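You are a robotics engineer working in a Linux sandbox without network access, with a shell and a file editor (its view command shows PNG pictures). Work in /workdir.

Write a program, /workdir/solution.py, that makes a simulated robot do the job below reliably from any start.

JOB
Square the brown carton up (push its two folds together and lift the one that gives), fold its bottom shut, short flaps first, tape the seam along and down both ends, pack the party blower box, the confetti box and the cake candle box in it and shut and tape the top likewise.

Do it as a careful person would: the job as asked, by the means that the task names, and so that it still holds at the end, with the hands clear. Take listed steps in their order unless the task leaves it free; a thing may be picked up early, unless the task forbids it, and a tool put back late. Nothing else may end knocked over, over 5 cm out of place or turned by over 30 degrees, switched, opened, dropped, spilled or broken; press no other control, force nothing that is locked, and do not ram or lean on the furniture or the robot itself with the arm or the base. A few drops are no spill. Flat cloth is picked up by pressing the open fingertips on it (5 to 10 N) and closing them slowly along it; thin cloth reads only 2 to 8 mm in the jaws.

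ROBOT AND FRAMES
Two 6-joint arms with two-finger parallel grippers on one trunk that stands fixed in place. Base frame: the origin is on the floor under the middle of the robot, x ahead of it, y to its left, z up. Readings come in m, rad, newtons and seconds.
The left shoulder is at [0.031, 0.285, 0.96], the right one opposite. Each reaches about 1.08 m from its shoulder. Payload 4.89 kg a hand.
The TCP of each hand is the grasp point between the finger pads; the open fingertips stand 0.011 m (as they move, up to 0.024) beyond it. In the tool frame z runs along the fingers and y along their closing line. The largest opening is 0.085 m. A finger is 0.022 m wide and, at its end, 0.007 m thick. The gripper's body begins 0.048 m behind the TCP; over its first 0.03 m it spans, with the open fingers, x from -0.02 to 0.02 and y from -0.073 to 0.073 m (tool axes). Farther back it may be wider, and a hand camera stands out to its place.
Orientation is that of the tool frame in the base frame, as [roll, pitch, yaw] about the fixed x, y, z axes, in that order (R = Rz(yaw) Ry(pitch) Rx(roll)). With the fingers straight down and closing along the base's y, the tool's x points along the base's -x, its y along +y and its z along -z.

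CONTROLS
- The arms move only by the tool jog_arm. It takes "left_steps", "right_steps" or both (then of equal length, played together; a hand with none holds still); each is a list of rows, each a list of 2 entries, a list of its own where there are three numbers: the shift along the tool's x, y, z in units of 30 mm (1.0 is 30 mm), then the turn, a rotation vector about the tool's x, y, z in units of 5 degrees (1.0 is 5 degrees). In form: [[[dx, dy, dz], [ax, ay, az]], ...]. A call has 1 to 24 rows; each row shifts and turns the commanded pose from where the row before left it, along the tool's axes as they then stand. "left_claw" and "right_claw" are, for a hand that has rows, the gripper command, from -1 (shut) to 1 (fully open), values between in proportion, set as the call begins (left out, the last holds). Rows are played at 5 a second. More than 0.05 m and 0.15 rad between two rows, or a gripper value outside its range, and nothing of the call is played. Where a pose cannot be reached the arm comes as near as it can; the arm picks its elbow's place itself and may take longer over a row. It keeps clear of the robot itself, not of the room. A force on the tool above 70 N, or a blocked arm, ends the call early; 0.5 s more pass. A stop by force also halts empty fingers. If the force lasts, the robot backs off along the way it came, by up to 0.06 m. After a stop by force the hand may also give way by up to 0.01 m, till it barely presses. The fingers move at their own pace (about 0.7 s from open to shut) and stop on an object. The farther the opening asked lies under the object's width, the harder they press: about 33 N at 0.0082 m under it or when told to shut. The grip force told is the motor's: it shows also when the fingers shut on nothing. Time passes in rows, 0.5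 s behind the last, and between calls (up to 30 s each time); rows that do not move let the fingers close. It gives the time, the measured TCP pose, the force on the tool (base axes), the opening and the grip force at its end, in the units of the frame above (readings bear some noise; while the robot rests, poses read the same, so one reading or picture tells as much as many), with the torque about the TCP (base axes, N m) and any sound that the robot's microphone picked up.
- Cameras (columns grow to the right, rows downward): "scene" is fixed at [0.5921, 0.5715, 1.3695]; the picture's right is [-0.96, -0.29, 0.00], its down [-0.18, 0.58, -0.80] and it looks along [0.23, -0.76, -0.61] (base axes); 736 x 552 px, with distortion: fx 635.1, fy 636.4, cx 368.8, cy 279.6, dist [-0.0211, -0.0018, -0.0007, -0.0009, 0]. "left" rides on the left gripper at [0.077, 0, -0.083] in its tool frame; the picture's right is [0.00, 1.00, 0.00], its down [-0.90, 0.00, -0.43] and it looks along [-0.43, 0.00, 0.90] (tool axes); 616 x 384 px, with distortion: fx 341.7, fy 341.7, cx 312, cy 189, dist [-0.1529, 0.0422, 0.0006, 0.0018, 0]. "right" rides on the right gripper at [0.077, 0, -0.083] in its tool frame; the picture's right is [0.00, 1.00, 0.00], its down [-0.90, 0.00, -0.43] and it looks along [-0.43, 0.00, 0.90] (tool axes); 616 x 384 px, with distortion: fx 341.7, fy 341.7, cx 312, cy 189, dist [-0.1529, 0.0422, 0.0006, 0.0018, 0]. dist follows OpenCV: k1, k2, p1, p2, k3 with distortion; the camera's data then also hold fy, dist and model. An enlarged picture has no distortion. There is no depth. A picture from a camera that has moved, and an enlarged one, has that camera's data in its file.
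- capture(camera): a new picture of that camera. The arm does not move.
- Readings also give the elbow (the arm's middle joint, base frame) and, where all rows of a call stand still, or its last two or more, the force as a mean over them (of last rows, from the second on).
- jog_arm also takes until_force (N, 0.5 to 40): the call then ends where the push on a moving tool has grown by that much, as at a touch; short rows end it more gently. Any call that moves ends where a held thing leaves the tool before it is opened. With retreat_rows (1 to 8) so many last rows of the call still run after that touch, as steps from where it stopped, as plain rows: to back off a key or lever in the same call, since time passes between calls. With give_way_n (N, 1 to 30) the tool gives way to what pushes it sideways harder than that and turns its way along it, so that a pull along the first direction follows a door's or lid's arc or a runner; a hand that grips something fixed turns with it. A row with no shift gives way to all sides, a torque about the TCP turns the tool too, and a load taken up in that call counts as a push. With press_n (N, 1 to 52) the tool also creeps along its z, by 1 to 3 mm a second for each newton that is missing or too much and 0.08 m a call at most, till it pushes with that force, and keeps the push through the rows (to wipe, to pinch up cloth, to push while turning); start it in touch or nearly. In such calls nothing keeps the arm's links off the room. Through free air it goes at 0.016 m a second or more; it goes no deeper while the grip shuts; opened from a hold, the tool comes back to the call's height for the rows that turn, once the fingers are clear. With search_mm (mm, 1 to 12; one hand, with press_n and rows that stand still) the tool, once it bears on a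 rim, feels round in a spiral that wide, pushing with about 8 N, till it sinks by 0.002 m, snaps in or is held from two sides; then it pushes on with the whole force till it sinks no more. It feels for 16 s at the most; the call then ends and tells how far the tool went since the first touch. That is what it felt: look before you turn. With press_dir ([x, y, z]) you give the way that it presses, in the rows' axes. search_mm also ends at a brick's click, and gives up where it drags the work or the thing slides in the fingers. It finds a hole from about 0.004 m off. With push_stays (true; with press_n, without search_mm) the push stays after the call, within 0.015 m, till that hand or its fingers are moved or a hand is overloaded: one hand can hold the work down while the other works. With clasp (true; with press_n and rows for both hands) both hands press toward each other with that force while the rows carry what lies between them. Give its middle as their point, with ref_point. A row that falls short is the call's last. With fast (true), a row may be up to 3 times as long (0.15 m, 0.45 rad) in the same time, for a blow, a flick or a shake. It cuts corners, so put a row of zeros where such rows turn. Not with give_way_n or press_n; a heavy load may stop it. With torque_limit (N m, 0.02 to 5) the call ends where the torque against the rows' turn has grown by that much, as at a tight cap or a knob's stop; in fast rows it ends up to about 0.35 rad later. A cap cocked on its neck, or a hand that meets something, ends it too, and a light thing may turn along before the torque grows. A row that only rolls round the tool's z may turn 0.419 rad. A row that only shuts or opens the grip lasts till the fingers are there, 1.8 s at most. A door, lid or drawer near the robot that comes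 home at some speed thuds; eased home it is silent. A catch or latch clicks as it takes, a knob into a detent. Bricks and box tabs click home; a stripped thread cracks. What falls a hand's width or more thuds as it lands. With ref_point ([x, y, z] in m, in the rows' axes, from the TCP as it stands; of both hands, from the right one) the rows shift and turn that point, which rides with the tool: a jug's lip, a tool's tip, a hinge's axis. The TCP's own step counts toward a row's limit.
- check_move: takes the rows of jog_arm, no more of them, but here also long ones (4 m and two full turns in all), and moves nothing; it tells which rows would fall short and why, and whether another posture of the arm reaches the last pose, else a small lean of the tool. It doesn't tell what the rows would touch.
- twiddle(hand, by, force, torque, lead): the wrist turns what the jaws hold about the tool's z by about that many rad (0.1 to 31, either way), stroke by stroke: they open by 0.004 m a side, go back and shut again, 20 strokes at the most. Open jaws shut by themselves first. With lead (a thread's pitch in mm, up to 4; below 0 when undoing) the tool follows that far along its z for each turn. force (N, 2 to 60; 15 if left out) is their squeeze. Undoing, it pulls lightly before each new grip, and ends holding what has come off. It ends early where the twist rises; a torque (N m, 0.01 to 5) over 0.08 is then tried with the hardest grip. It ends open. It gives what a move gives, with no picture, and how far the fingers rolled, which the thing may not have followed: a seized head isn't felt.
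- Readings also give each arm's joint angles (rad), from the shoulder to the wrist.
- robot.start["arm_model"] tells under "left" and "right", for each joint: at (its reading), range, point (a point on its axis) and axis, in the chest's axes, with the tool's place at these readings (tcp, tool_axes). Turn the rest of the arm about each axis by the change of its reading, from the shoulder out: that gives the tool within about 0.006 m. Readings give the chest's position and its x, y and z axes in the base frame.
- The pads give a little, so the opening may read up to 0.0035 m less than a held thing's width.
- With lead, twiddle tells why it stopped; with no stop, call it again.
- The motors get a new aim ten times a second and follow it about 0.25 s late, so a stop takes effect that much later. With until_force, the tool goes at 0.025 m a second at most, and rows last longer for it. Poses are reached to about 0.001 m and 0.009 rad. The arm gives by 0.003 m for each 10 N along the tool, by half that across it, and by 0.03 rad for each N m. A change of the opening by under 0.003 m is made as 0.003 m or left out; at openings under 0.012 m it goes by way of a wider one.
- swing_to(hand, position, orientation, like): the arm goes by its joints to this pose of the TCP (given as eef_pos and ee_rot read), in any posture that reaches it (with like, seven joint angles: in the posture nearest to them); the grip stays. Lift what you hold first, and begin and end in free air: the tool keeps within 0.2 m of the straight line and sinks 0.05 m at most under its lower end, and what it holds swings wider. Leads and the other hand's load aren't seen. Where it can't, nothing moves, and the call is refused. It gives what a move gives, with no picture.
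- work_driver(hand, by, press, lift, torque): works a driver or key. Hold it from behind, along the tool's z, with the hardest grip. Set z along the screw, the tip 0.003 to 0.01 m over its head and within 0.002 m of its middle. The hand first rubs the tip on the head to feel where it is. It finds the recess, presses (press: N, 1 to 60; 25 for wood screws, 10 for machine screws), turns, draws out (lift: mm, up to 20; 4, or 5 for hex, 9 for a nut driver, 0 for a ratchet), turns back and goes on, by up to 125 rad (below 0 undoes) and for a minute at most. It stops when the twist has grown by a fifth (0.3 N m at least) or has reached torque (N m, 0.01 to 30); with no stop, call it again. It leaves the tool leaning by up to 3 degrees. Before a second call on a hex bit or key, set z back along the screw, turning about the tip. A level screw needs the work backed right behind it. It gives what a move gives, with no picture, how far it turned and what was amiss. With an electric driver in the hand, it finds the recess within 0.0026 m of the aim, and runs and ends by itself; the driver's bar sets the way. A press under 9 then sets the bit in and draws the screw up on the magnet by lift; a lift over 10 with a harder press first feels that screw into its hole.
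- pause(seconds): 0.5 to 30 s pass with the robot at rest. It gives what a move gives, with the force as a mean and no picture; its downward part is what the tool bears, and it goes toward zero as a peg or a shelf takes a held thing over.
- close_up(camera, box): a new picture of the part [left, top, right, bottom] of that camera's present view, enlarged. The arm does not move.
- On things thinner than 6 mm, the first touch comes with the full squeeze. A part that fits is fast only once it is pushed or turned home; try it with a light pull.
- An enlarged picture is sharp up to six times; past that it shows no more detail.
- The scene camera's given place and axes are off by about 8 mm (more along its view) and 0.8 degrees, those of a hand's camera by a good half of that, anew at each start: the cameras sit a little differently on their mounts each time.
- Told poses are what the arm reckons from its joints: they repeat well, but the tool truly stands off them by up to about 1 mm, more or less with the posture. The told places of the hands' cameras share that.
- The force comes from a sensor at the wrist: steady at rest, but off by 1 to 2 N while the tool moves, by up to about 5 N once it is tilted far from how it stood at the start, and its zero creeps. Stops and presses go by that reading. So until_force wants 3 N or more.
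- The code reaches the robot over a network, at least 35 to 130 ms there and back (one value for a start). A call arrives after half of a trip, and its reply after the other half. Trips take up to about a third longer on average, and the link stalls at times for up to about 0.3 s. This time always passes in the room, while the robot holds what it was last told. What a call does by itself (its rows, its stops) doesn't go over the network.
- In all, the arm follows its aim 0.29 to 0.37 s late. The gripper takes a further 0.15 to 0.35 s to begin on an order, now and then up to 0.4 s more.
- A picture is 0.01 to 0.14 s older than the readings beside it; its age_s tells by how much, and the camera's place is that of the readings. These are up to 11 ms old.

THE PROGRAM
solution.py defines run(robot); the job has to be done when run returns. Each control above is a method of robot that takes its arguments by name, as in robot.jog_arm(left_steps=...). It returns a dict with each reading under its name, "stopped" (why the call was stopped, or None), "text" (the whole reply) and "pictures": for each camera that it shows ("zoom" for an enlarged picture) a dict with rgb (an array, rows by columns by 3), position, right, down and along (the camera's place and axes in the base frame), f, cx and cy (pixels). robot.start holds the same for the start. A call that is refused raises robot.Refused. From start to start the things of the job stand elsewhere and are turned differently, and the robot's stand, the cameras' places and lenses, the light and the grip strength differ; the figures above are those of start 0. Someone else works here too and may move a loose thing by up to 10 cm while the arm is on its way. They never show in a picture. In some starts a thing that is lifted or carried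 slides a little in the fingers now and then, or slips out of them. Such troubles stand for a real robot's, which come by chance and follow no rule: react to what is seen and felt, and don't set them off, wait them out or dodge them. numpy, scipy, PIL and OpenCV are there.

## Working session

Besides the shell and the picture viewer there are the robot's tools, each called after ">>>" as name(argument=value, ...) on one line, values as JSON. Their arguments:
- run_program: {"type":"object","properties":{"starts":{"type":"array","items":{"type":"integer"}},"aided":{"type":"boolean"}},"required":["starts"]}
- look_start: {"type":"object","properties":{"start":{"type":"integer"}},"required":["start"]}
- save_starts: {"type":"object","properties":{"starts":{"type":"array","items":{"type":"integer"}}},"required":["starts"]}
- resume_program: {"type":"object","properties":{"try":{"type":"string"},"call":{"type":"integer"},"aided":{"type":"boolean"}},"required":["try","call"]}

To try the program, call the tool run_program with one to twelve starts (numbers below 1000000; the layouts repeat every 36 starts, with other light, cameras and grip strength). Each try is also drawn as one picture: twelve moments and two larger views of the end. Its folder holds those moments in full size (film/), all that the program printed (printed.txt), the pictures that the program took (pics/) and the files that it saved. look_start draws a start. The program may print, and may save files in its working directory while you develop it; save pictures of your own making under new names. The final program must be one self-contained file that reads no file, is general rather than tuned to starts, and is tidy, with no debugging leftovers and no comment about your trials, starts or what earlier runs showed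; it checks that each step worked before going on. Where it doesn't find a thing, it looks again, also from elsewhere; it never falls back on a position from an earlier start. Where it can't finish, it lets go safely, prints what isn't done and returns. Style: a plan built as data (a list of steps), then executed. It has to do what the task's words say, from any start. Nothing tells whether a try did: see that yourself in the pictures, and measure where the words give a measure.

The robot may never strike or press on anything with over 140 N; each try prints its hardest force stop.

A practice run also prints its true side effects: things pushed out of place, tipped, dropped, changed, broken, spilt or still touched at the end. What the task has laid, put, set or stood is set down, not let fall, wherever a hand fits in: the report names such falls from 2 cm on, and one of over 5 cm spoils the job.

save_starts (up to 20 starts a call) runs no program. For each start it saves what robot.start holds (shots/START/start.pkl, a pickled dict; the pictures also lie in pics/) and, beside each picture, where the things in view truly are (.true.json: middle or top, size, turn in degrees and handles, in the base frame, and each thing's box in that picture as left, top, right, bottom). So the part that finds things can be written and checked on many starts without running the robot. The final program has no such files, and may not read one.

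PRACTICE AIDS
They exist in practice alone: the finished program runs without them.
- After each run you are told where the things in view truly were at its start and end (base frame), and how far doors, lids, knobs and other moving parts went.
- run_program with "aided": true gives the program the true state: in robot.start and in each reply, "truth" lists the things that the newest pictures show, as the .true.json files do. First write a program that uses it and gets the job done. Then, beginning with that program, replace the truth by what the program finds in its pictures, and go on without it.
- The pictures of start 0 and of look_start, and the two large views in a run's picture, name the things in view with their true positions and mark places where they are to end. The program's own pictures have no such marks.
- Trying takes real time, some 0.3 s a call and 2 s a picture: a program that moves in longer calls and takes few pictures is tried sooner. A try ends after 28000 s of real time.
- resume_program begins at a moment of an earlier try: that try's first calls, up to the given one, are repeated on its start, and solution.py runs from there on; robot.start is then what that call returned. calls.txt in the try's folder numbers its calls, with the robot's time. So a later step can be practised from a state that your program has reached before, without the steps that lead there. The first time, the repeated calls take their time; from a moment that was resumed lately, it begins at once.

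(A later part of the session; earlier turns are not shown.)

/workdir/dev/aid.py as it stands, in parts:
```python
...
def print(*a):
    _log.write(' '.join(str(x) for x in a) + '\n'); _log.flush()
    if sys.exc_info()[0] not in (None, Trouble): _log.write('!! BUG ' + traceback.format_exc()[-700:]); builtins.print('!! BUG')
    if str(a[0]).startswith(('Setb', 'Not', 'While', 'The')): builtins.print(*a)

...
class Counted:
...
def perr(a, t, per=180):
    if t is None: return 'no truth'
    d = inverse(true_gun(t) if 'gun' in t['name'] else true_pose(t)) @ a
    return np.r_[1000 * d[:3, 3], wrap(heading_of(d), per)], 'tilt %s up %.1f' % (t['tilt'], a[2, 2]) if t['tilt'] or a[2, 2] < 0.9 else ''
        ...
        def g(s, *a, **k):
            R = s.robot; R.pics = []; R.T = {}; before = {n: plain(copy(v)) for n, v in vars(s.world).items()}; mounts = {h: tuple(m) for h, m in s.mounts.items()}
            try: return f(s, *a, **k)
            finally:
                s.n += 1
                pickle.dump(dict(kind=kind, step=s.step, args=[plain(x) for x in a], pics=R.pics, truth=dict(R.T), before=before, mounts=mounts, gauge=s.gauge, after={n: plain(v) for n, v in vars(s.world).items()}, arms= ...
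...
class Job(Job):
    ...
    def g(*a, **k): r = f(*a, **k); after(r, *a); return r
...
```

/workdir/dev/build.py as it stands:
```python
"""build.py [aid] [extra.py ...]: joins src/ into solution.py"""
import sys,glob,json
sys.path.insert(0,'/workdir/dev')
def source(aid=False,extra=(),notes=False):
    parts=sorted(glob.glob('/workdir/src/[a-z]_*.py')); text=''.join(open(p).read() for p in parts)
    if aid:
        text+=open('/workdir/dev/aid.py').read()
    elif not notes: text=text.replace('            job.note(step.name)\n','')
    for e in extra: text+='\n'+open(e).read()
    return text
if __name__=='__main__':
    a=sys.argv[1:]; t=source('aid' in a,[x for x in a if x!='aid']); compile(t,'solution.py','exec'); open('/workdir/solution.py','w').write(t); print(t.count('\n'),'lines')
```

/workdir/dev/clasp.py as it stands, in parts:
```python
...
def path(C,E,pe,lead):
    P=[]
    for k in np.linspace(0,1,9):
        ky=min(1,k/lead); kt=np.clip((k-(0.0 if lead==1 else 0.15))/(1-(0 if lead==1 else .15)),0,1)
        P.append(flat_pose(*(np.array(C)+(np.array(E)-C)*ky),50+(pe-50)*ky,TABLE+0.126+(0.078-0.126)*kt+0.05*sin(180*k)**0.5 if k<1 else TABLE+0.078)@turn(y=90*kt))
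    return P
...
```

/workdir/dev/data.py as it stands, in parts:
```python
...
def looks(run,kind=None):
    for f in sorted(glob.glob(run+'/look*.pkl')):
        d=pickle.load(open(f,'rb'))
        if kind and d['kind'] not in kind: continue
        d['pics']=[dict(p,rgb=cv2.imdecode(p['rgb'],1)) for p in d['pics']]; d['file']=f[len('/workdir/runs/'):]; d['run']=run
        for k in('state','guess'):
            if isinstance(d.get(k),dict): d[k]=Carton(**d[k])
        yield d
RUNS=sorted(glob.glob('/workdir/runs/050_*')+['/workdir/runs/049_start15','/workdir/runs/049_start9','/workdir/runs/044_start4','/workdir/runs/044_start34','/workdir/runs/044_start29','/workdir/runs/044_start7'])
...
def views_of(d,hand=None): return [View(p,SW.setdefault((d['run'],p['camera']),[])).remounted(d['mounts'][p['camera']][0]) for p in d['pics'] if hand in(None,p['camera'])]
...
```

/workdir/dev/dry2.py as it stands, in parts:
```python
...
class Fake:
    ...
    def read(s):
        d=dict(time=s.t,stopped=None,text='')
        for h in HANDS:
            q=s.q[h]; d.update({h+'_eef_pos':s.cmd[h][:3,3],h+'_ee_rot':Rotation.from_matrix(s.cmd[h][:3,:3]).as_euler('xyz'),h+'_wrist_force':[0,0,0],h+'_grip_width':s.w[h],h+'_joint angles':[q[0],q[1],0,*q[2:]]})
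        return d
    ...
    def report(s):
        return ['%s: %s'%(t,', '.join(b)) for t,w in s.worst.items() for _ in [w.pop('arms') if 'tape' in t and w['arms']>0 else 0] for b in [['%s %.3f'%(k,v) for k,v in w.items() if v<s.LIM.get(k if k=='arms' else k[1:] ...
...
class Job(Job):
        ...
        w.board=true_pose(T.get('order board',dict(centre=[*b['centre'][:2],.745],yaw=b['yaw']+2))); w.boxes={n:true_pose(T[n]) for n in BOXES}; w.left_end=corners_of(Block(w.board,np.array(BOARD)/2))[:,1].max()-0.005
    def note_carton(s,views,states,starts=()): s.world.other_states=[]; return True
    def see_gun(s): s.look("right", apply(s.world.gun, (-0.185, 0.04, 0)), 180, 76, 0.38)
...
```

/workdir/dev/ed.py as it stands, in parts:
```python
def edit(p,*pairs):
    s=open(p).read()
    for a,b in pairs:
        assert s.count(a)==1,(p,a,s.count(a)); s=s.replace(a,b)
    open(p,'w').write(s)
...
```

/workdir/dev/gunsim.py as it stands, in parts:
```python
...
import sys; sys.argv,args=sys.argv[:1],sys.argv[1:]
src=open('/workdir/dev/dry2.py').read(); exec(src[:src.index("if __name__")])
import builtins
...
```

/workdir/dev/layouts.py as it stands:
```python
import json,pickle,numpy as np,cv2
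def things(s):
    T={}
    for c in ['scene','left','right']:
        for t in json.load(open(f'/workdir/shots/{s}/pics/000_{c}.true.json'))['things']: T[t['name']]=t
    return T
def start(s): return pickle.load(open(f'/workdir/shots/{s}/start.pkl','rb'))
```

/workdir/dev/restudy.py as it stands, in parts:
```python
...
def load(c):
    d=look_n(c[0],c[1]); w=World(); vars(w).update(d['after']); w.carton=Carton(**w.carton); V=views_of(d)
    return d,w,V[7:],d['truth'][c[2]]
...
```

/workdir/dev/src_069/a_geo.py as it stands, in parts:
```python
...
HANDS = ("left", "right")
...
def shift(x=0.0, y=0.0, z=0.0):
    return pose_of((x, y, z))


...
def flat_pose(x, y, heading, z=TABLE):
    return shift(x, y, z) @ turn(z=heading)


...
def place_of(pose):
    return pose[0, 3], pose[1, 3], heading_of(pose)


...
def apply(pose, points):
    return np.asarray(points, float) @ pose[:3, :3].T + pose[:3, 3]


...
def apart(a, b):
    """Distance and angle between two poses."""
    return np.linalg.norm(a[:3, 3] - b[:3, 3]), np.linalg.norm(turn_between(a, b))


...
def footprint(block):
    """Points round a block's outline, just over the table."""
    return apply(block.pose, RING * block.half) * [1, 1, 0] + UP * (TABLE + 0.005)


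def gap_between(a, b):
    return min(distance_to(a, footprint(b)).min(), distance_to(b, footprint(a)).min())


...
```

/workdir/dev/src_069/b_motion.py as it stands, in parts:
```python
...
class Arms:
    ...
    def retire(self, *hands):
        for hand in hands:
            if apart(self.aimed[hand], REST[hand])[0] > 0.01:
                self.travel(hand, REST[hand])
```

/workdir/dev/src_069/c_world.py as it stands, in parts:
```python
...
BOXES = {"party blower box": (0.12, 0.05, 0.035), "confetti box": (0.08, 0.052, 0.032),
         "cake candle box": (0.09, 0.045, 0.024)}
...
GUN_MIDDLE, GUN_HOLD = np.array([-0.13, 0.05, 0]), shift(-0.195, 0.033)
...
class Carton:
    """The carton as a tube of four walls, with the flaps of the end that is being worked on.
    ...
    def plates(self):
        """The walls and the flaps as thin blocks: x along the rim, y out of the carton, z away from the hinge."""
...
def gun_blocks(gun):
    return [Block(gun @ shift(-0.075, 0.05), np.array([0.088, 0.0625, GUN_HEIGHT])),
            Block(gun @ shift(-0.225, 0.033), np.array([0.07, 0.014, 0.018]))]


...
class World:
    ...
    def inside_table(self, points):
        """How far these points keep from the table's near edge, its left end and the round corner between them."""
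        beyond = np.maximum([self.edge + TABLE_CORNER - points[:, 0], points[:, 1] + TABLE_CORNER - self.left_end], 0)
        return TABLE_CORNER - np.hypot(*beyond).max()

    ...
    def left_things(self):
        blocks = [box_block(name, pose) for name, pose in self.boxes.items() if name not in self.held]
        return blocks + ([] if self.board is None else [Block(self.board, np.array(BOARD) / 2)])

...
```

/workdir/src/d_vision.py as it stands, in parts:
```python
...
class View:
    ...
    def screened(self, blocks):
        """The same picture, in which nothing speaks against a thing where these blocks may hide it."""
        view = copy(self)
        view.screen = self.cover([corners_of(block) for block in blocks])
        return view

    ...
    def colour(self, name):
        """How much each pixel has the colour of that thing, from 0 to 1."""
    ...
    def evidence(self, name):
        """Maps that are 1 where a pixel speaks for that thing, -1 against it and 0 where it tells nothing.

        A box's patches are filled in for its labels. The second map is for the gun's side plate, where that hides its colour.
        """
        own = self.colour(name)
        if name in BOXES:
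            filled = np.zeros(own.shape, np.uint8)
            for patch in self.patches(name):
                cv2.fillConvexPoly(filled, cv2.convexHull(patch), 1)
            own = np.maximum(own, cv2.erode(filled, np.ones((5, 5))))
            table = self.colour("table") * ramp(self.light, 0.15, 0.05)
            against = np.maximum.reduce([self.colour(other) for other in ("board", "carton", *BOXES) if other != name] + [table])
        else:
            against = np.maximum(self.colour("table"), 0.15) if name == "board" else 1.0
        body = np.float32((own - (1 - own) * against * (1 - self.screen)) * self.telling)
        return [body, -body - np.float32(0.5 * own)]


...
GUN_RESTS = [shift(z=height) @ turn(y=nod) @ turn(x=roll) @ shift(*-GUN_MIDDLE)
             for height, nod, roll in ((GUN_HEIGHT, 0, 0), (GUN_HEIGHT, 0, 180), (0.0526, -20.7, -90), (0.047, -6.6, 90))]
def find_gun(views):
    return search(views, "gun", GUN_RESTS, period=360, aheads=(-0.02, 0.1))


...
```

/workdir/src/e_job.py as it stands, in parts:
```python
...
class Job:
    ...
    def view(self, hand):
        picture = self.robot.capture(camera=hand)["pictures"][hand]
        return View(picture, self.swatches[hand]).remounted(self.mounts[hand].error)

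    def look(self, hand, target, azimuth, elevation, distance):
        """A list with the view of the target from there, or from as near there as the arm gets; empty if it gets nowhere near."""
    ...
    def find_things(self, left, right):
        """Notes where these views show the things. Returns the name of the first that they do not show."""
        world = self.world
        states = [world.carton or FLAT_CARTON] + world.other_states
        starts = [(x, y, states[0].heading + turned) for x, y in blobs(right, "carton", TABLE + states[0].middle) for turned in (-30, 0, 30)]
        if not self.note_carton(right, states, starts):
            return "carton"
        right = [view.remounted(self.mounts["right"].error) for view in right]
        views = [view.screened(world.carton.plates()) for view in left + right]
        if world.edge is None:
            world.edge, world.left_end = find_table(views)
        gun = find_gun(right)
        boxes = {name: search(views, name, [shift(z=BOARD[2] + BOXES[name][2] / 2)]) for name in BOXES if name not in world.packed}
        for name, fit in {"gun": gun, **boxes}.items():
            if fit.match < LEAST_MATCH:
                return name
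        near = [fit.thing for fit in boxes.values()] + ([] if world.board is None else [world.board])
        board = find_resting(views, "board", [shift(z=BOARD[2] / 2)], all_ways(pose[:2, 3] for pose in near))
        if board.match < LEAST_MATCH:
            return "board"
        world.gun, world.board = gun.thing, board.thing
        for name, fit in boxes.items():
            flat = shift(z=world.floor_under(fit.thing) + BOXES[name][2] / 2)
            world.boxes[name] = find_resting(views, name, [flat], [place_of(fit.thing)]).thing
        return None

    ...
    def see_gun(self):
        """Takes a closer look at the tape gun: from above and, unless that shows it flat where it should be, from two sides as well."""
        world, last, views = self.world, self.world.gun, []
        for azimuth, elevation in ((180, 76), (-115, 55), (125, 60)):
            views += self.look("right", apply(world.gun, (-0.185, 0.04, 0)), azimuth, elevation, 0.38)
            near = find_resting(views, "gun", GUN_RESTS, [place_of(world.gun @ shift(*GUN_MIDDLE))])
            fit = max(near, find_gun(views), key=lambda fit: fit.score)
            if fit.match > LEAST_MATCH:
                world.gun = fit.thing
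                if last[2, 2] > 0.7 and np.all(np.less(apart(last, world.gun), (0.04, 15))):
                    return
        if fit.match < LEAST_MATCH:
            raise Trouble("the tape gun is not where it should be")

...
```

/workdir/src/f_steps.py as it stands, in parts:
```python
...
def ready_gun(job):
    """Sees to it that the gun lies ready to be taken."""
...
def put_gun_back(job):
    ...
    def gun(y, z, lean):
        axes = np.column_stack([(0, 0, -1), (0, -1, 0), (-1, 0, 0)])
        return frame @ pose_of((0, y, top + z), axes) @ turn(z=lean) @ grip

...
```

```bash
cd /workdir; export OMP_NUM_THREADS=1 OPENBLAS_NUM_THREADS=1; python3 - <<'E'
import sys; sys.path.insert(0,'dev')
from ed import *
edit('src/d_vision.py',
('''        own = self.colour(name)
        if name in BOXES:
''','''        own = self.colour(name) * (1 - self.screen * (name == "gun"))
        if name in BOXES:
'''),
('''        A box's patches are filled in for its labels. The second map is for the gun's side plate, where that hides its colour.
''','''        A box's patches are filled in for its labels. Tape on the screening carton does not count for the gun.
        The second map is for the gun's side plate, where that hides its colour.
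'''))
edit('src/e_job.py',
('gun = find_gun(right)','gun = find_gun(views[len(left):])'),
('''            views += self.look("right", apply(world.gun, (-0.185, 0.04, 0)), azimuth, elevation, 0.38)
''','''            views += [view.screened(world.carton.plates()) for view in self.look("right", apply(world.gun, (-0.185, 0.04, 0)), azimuth, elevation, 0.38)]
'''))
E
cat > dev/regun4.py <<'E'
"""regun4.py RUNS: the gun in saved surveys and close looks, with and without the carton screened"""
import sys; sys.argv,args=sys.argv[:1],sys.argv[1:]
exec(open('/workdir/dev/data.py').read())
def one(run):
    out=[]; n=0
    for d in looks(run,('survey','gun')):
        V=views_of(d,'right')[:4 if d['kind']=='survey' else 3]; t=d['truth'].get('red tape gun')
        if not V or not d['after']['carton'] or not t: continue
        if n>6: break
        n+=1; c=Carton(**d['after']['carton']); a=find_gun(V); b=find_gun([v.screened(c.plates()) for v in V])
        if a.thing is None or b.thing is None or np.any(np.greater(apart(a.thing,b.thing),(0.005,2))) or b.match<0.4:
            out.append('%s %s plain %.2f %s | screened %.2f %s'%(d['file'],d['kind'],a.match,a.thing is not None and perr(a.thing,t,360),b.match,b.thing is not None and perr(b.thing,t,360)))
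    return out,n
if __name__=='__main__':
    from multiprocessing import Pool
    with Pool(2) as P: R=P.map(one,sorted(sum((glob.glob('/workdir/runs/%s_*'%a) for a in args),[])))
    print('\n'.join(x[:230] for r in R for x in r[0])); print(sum(r[1] for r in R),'looks')
E
time python3 dev/regun4.py 064 069
```

```text
069_start1056/look16.pkl survey plain 0.00 False | screened 0.27 (array([  1.252,  50.665, -16.727,   3.25 ]), 'tilt 0 up 0.0')
069_start1056/look17.pkl survey plain 0.71 (array([-2.497, -5.756,  0.   , -2.   ]), '') | screened 0.70 (array([ 0.985, -0.871,  0.   ,  1.   ]), '')
069_start1056/look19.pkl survey plain 0.00 False | screened 0.28 (array([  0.571,  48.516, -16.727,   2.5  ]), 'tilt 0 up 0.0')
069_start1081/look11.pkl survey plain 0.00 False | screened 0.46 (array([ -2.033, 106.838,   0.   ,   1.875]), 'tilt 176 up -1.0')
135 looks
real	6m2.452s
user	11m21.707s
sys	0m0.501s
```

```bash
cd /workdir; export OMP_NUM_THREADS=1 OPENBLAS_NUM_THREADS=1; cat > /tmp/t2.py <<'E'
import sys; sys.argv=sys.argv[:1]
src=open('/workdir/dev/dry2.py').read(); exec(src[:src.index("if __name__")])
import builtins
def settle(g):
    m=g@shift(*GUN_MIDDLE)
    if g[2,2]>0.7: return flat_pose(*place_of(m))@GUN_RESTS[0]
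    return flat_pose(*place_of(m))@GUN_RESTS[2]
def case(k):
    d=pickle.load(open('/workdir/runs/069_start1056/state233.pkl','rb'))['world']; d['carton']=Carton(**d['carton']); d['other_states']=[]
    R=np.random.default_rng(k); S=1056%36; r=Fake(S); r.S=S; j=Job(r); w=j.world; vars(w).update(d); r.tag='tape'; j.find_things=lambda *a:None
    while k:
        rest=R.integers(2); w.gun=flat_pose(R.uniform(w.edge+0.05,0.92),R.uniform(-0.4,-0.1),R.uniform(-180,180))@GUN_RESTS[rest]
        B=gun_blocks(flat_pose(*place_of(w.gun@shift(*GUN_MIDDLE)))@GUN_RESTS[rest])
        if 0<min(gap_between(b,w.carton.block) for b in B)<0.03 and min(gap_between(b,o) for b in B for o in w.left_things())>0 and min(w.inside_table(footprint(b)) for b in B)>-0.03: break
    first=np.round(place_of(w.gun@shift(*GUN_MIDDLE)),2); n=[]
    def survey(): n.append(np.round(place_of(w.gun@shift(*GUN_MIDDLE)),2).tolist()); w.gun=settle(w.gun) if abs(w.gun[2,2])<.99 else w.gun; j.arms.retire(*HANDS)
    j.survey=survey; j.arms.take=lambda h,*a:(r.w.update({h:0.022}),j.arms.holding.update({h:('gun',0)})); t=time.time()
    try: j.arms.retire(*HANDS); ready_gun(j); put_gun_back(j); out='ok'
    except Trouble as e: out=str(e)
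    bad=[x for x in r.report() if 'tab' in x or 'room -' in x or 'ik' in x or 'own' in x or 'jump' in x]
    return '%d %s %s cpu %.0f %s %s'%(k,first,n,time.time()-t,out,bad)
from multiprocessing import Pool
with Pool(2) as P: builtins.print('\n'.join(P.map(case,range(30))))
E
time python3 /tmp/t2.py | cut -c1-230
```

```text
0 [   0.81   -0.28 -129.38] [[0.83, -0.37, -129.38], [0.84, -0.57, -29.5]] cpu 3 ok []
1 [  0.91  -0.36 161.51] [[0.84, -0.57, -29.5]] cpu 0 ok []
2 [  0.89  -0.17 -65.47] [[0.84, -0.57, -29.5], [0.86, -0.54, -29.5]] cpu 1 ok []
3 [  0.88  -0.37 125.92] [[0.84, -0.57, -29.5], [0.86, -0.54, -29.5]] cpu 1 ok []
4 [  0.9   -0.23 -83.58] [] cpu 0 ok []
5 [  0.86  -0.25 -77.11] [] cpu 1 the right hand has no clear way []
6 [   0.83   -0.36 -161.38] [[0.84, -0.57, -29.5], [0.86, -0.54, -29.5]] cpu 1 ok []
7 [  0.89  -0.17 -98.93] [[0.84, -0.57, -29.5], [0.86, -0.54, -29.5]] cpu 1 ok []
8 [  0.92  -0.3  103.88] [[0.84, -0.57, -29.5], [0.86, -0.54, -29.5]] cpu 1 ok []
9 [ 0.86 -0.31 73.92] [] cpu 0 ok []
10 [  0.88  -0.22 -85.69] [] cpu 0 ok []
11 [   0.73   -0.39 -122.46] [[0.8, -0.45, -122.46]] cpu 4 ok []
12 [ 0.86 -0.13 82.39] [[0.94, -0.16, 82.39], [0.84, -0.57, -29.5], [0.86, -0.54, -29.5]] cpu 4 ok []
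13 [  0.88  -0.16 -85.88] [[0.84, -0.57, -29.5], [0.86, -0.54, -29.5]] cpu 1 ok []
14 [  0.91  -0.31 -13.38] [[0.84, -0.57, -29.5]] cpu 0 ok []
15 [ 0.86 -0.29 31.6 ] [[0.84, -0.57, -29.5], [0.86, -0.54, -29.5]] cpu 1 ok []
16 [ 0.83 -0.35 68.98] [[0.84, -0.57, -29.5], [0.86, -0.54, -29.5]] cpu 1 ok []
17 [  0.8   -0.37 179.19] [[0.84, -0.57, -29.5], [0.86, -0.54, -29.5]] cpu 1 ok []
18 [   0.84   -0.32 -150.22] [[0.84, -0.57, -29.5], [0.86, -0.54, -29.5]] cpu 1 ok []
19 [   0.9    -0.32 -158.38] [[0.84, -0.57, -29.5], [0.86, -0.54, -29.5]] cpu 1 ok []
20 [ 0.76 -0.36  8.14] [[0.84, -0.57, -29.5], [0.86, -0.54, -29.5]] cpu 1 ok []
21 [   0.91   -0.2  -109.01] [[0.84, -0.57, -29.5], [0.86, -0.54, -29.5]] cpu 1 ok []
22 [   0.86   -0.27 -142.85] [[0.84, -0.57, -29.5]] cpu 0 ok []
23 [  0.73  -0.38 -16.32] [] cpu 0 ok []
24 [   0.86   -0.25 -105.  ] [[0.84, -0.57, -29.5]] cpu 0 ok []
25 [ 0.89 -0.25 97.5 ] [] cpu 0 ok []
26 [ 0.87 -0.24 48.35] [] cpu 0 ok []
27 [ 0.86 -0.26 52.94] [] cpu 0 ok []
28 [ 0.9  -0.21 67.07] [[0.84, -0.57, -29.5], [0.86, -0.54, -29.5]] cpu 1 ok []
29 [ 0.91 -0.22 40.93] [] cpu 0 ok []
real	0m14.141s
user	0m26.400s
sys	0m0.484s
```

```bash
cd /workdir; export OMP_NUM_THREADS=1 OPENBLAS_NUM_THREADS=1; cp -r src dev/src_070; python3 dev/dry2.py 3 20 | cut -c1-200; python3 dev/build.py aid dev/x_verbose.py; python3 -c "
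import ast;s=open('solution.py').read();ast.parse(s);exec(s)"; rm -f log.txt; cat dev/brief.sh
```

```text
 3 t=846 chk 8 calls 297 pics 72 cpu 6 C(0.70 -0.20) 
20 t=774 chk 8 calls 268 pics 68 cpu 5 C(0.70 -0.20) 
2090 lines
# brief.sh RUN: setbacks and oddities of each try of a run
for d in /workdir/runs/$1_*; do echo "== ${d##*/} $(tail -1 $d/log.txt | cut -c1-60) $(grep '^#' $d/log.txt | tail -1 | grep -o 't=.*')"; grep -E "^(Setb|While|!! BUG|   gaps|   !! call|  !! truth)" $d/log.txt | cut -c1-170; done
```

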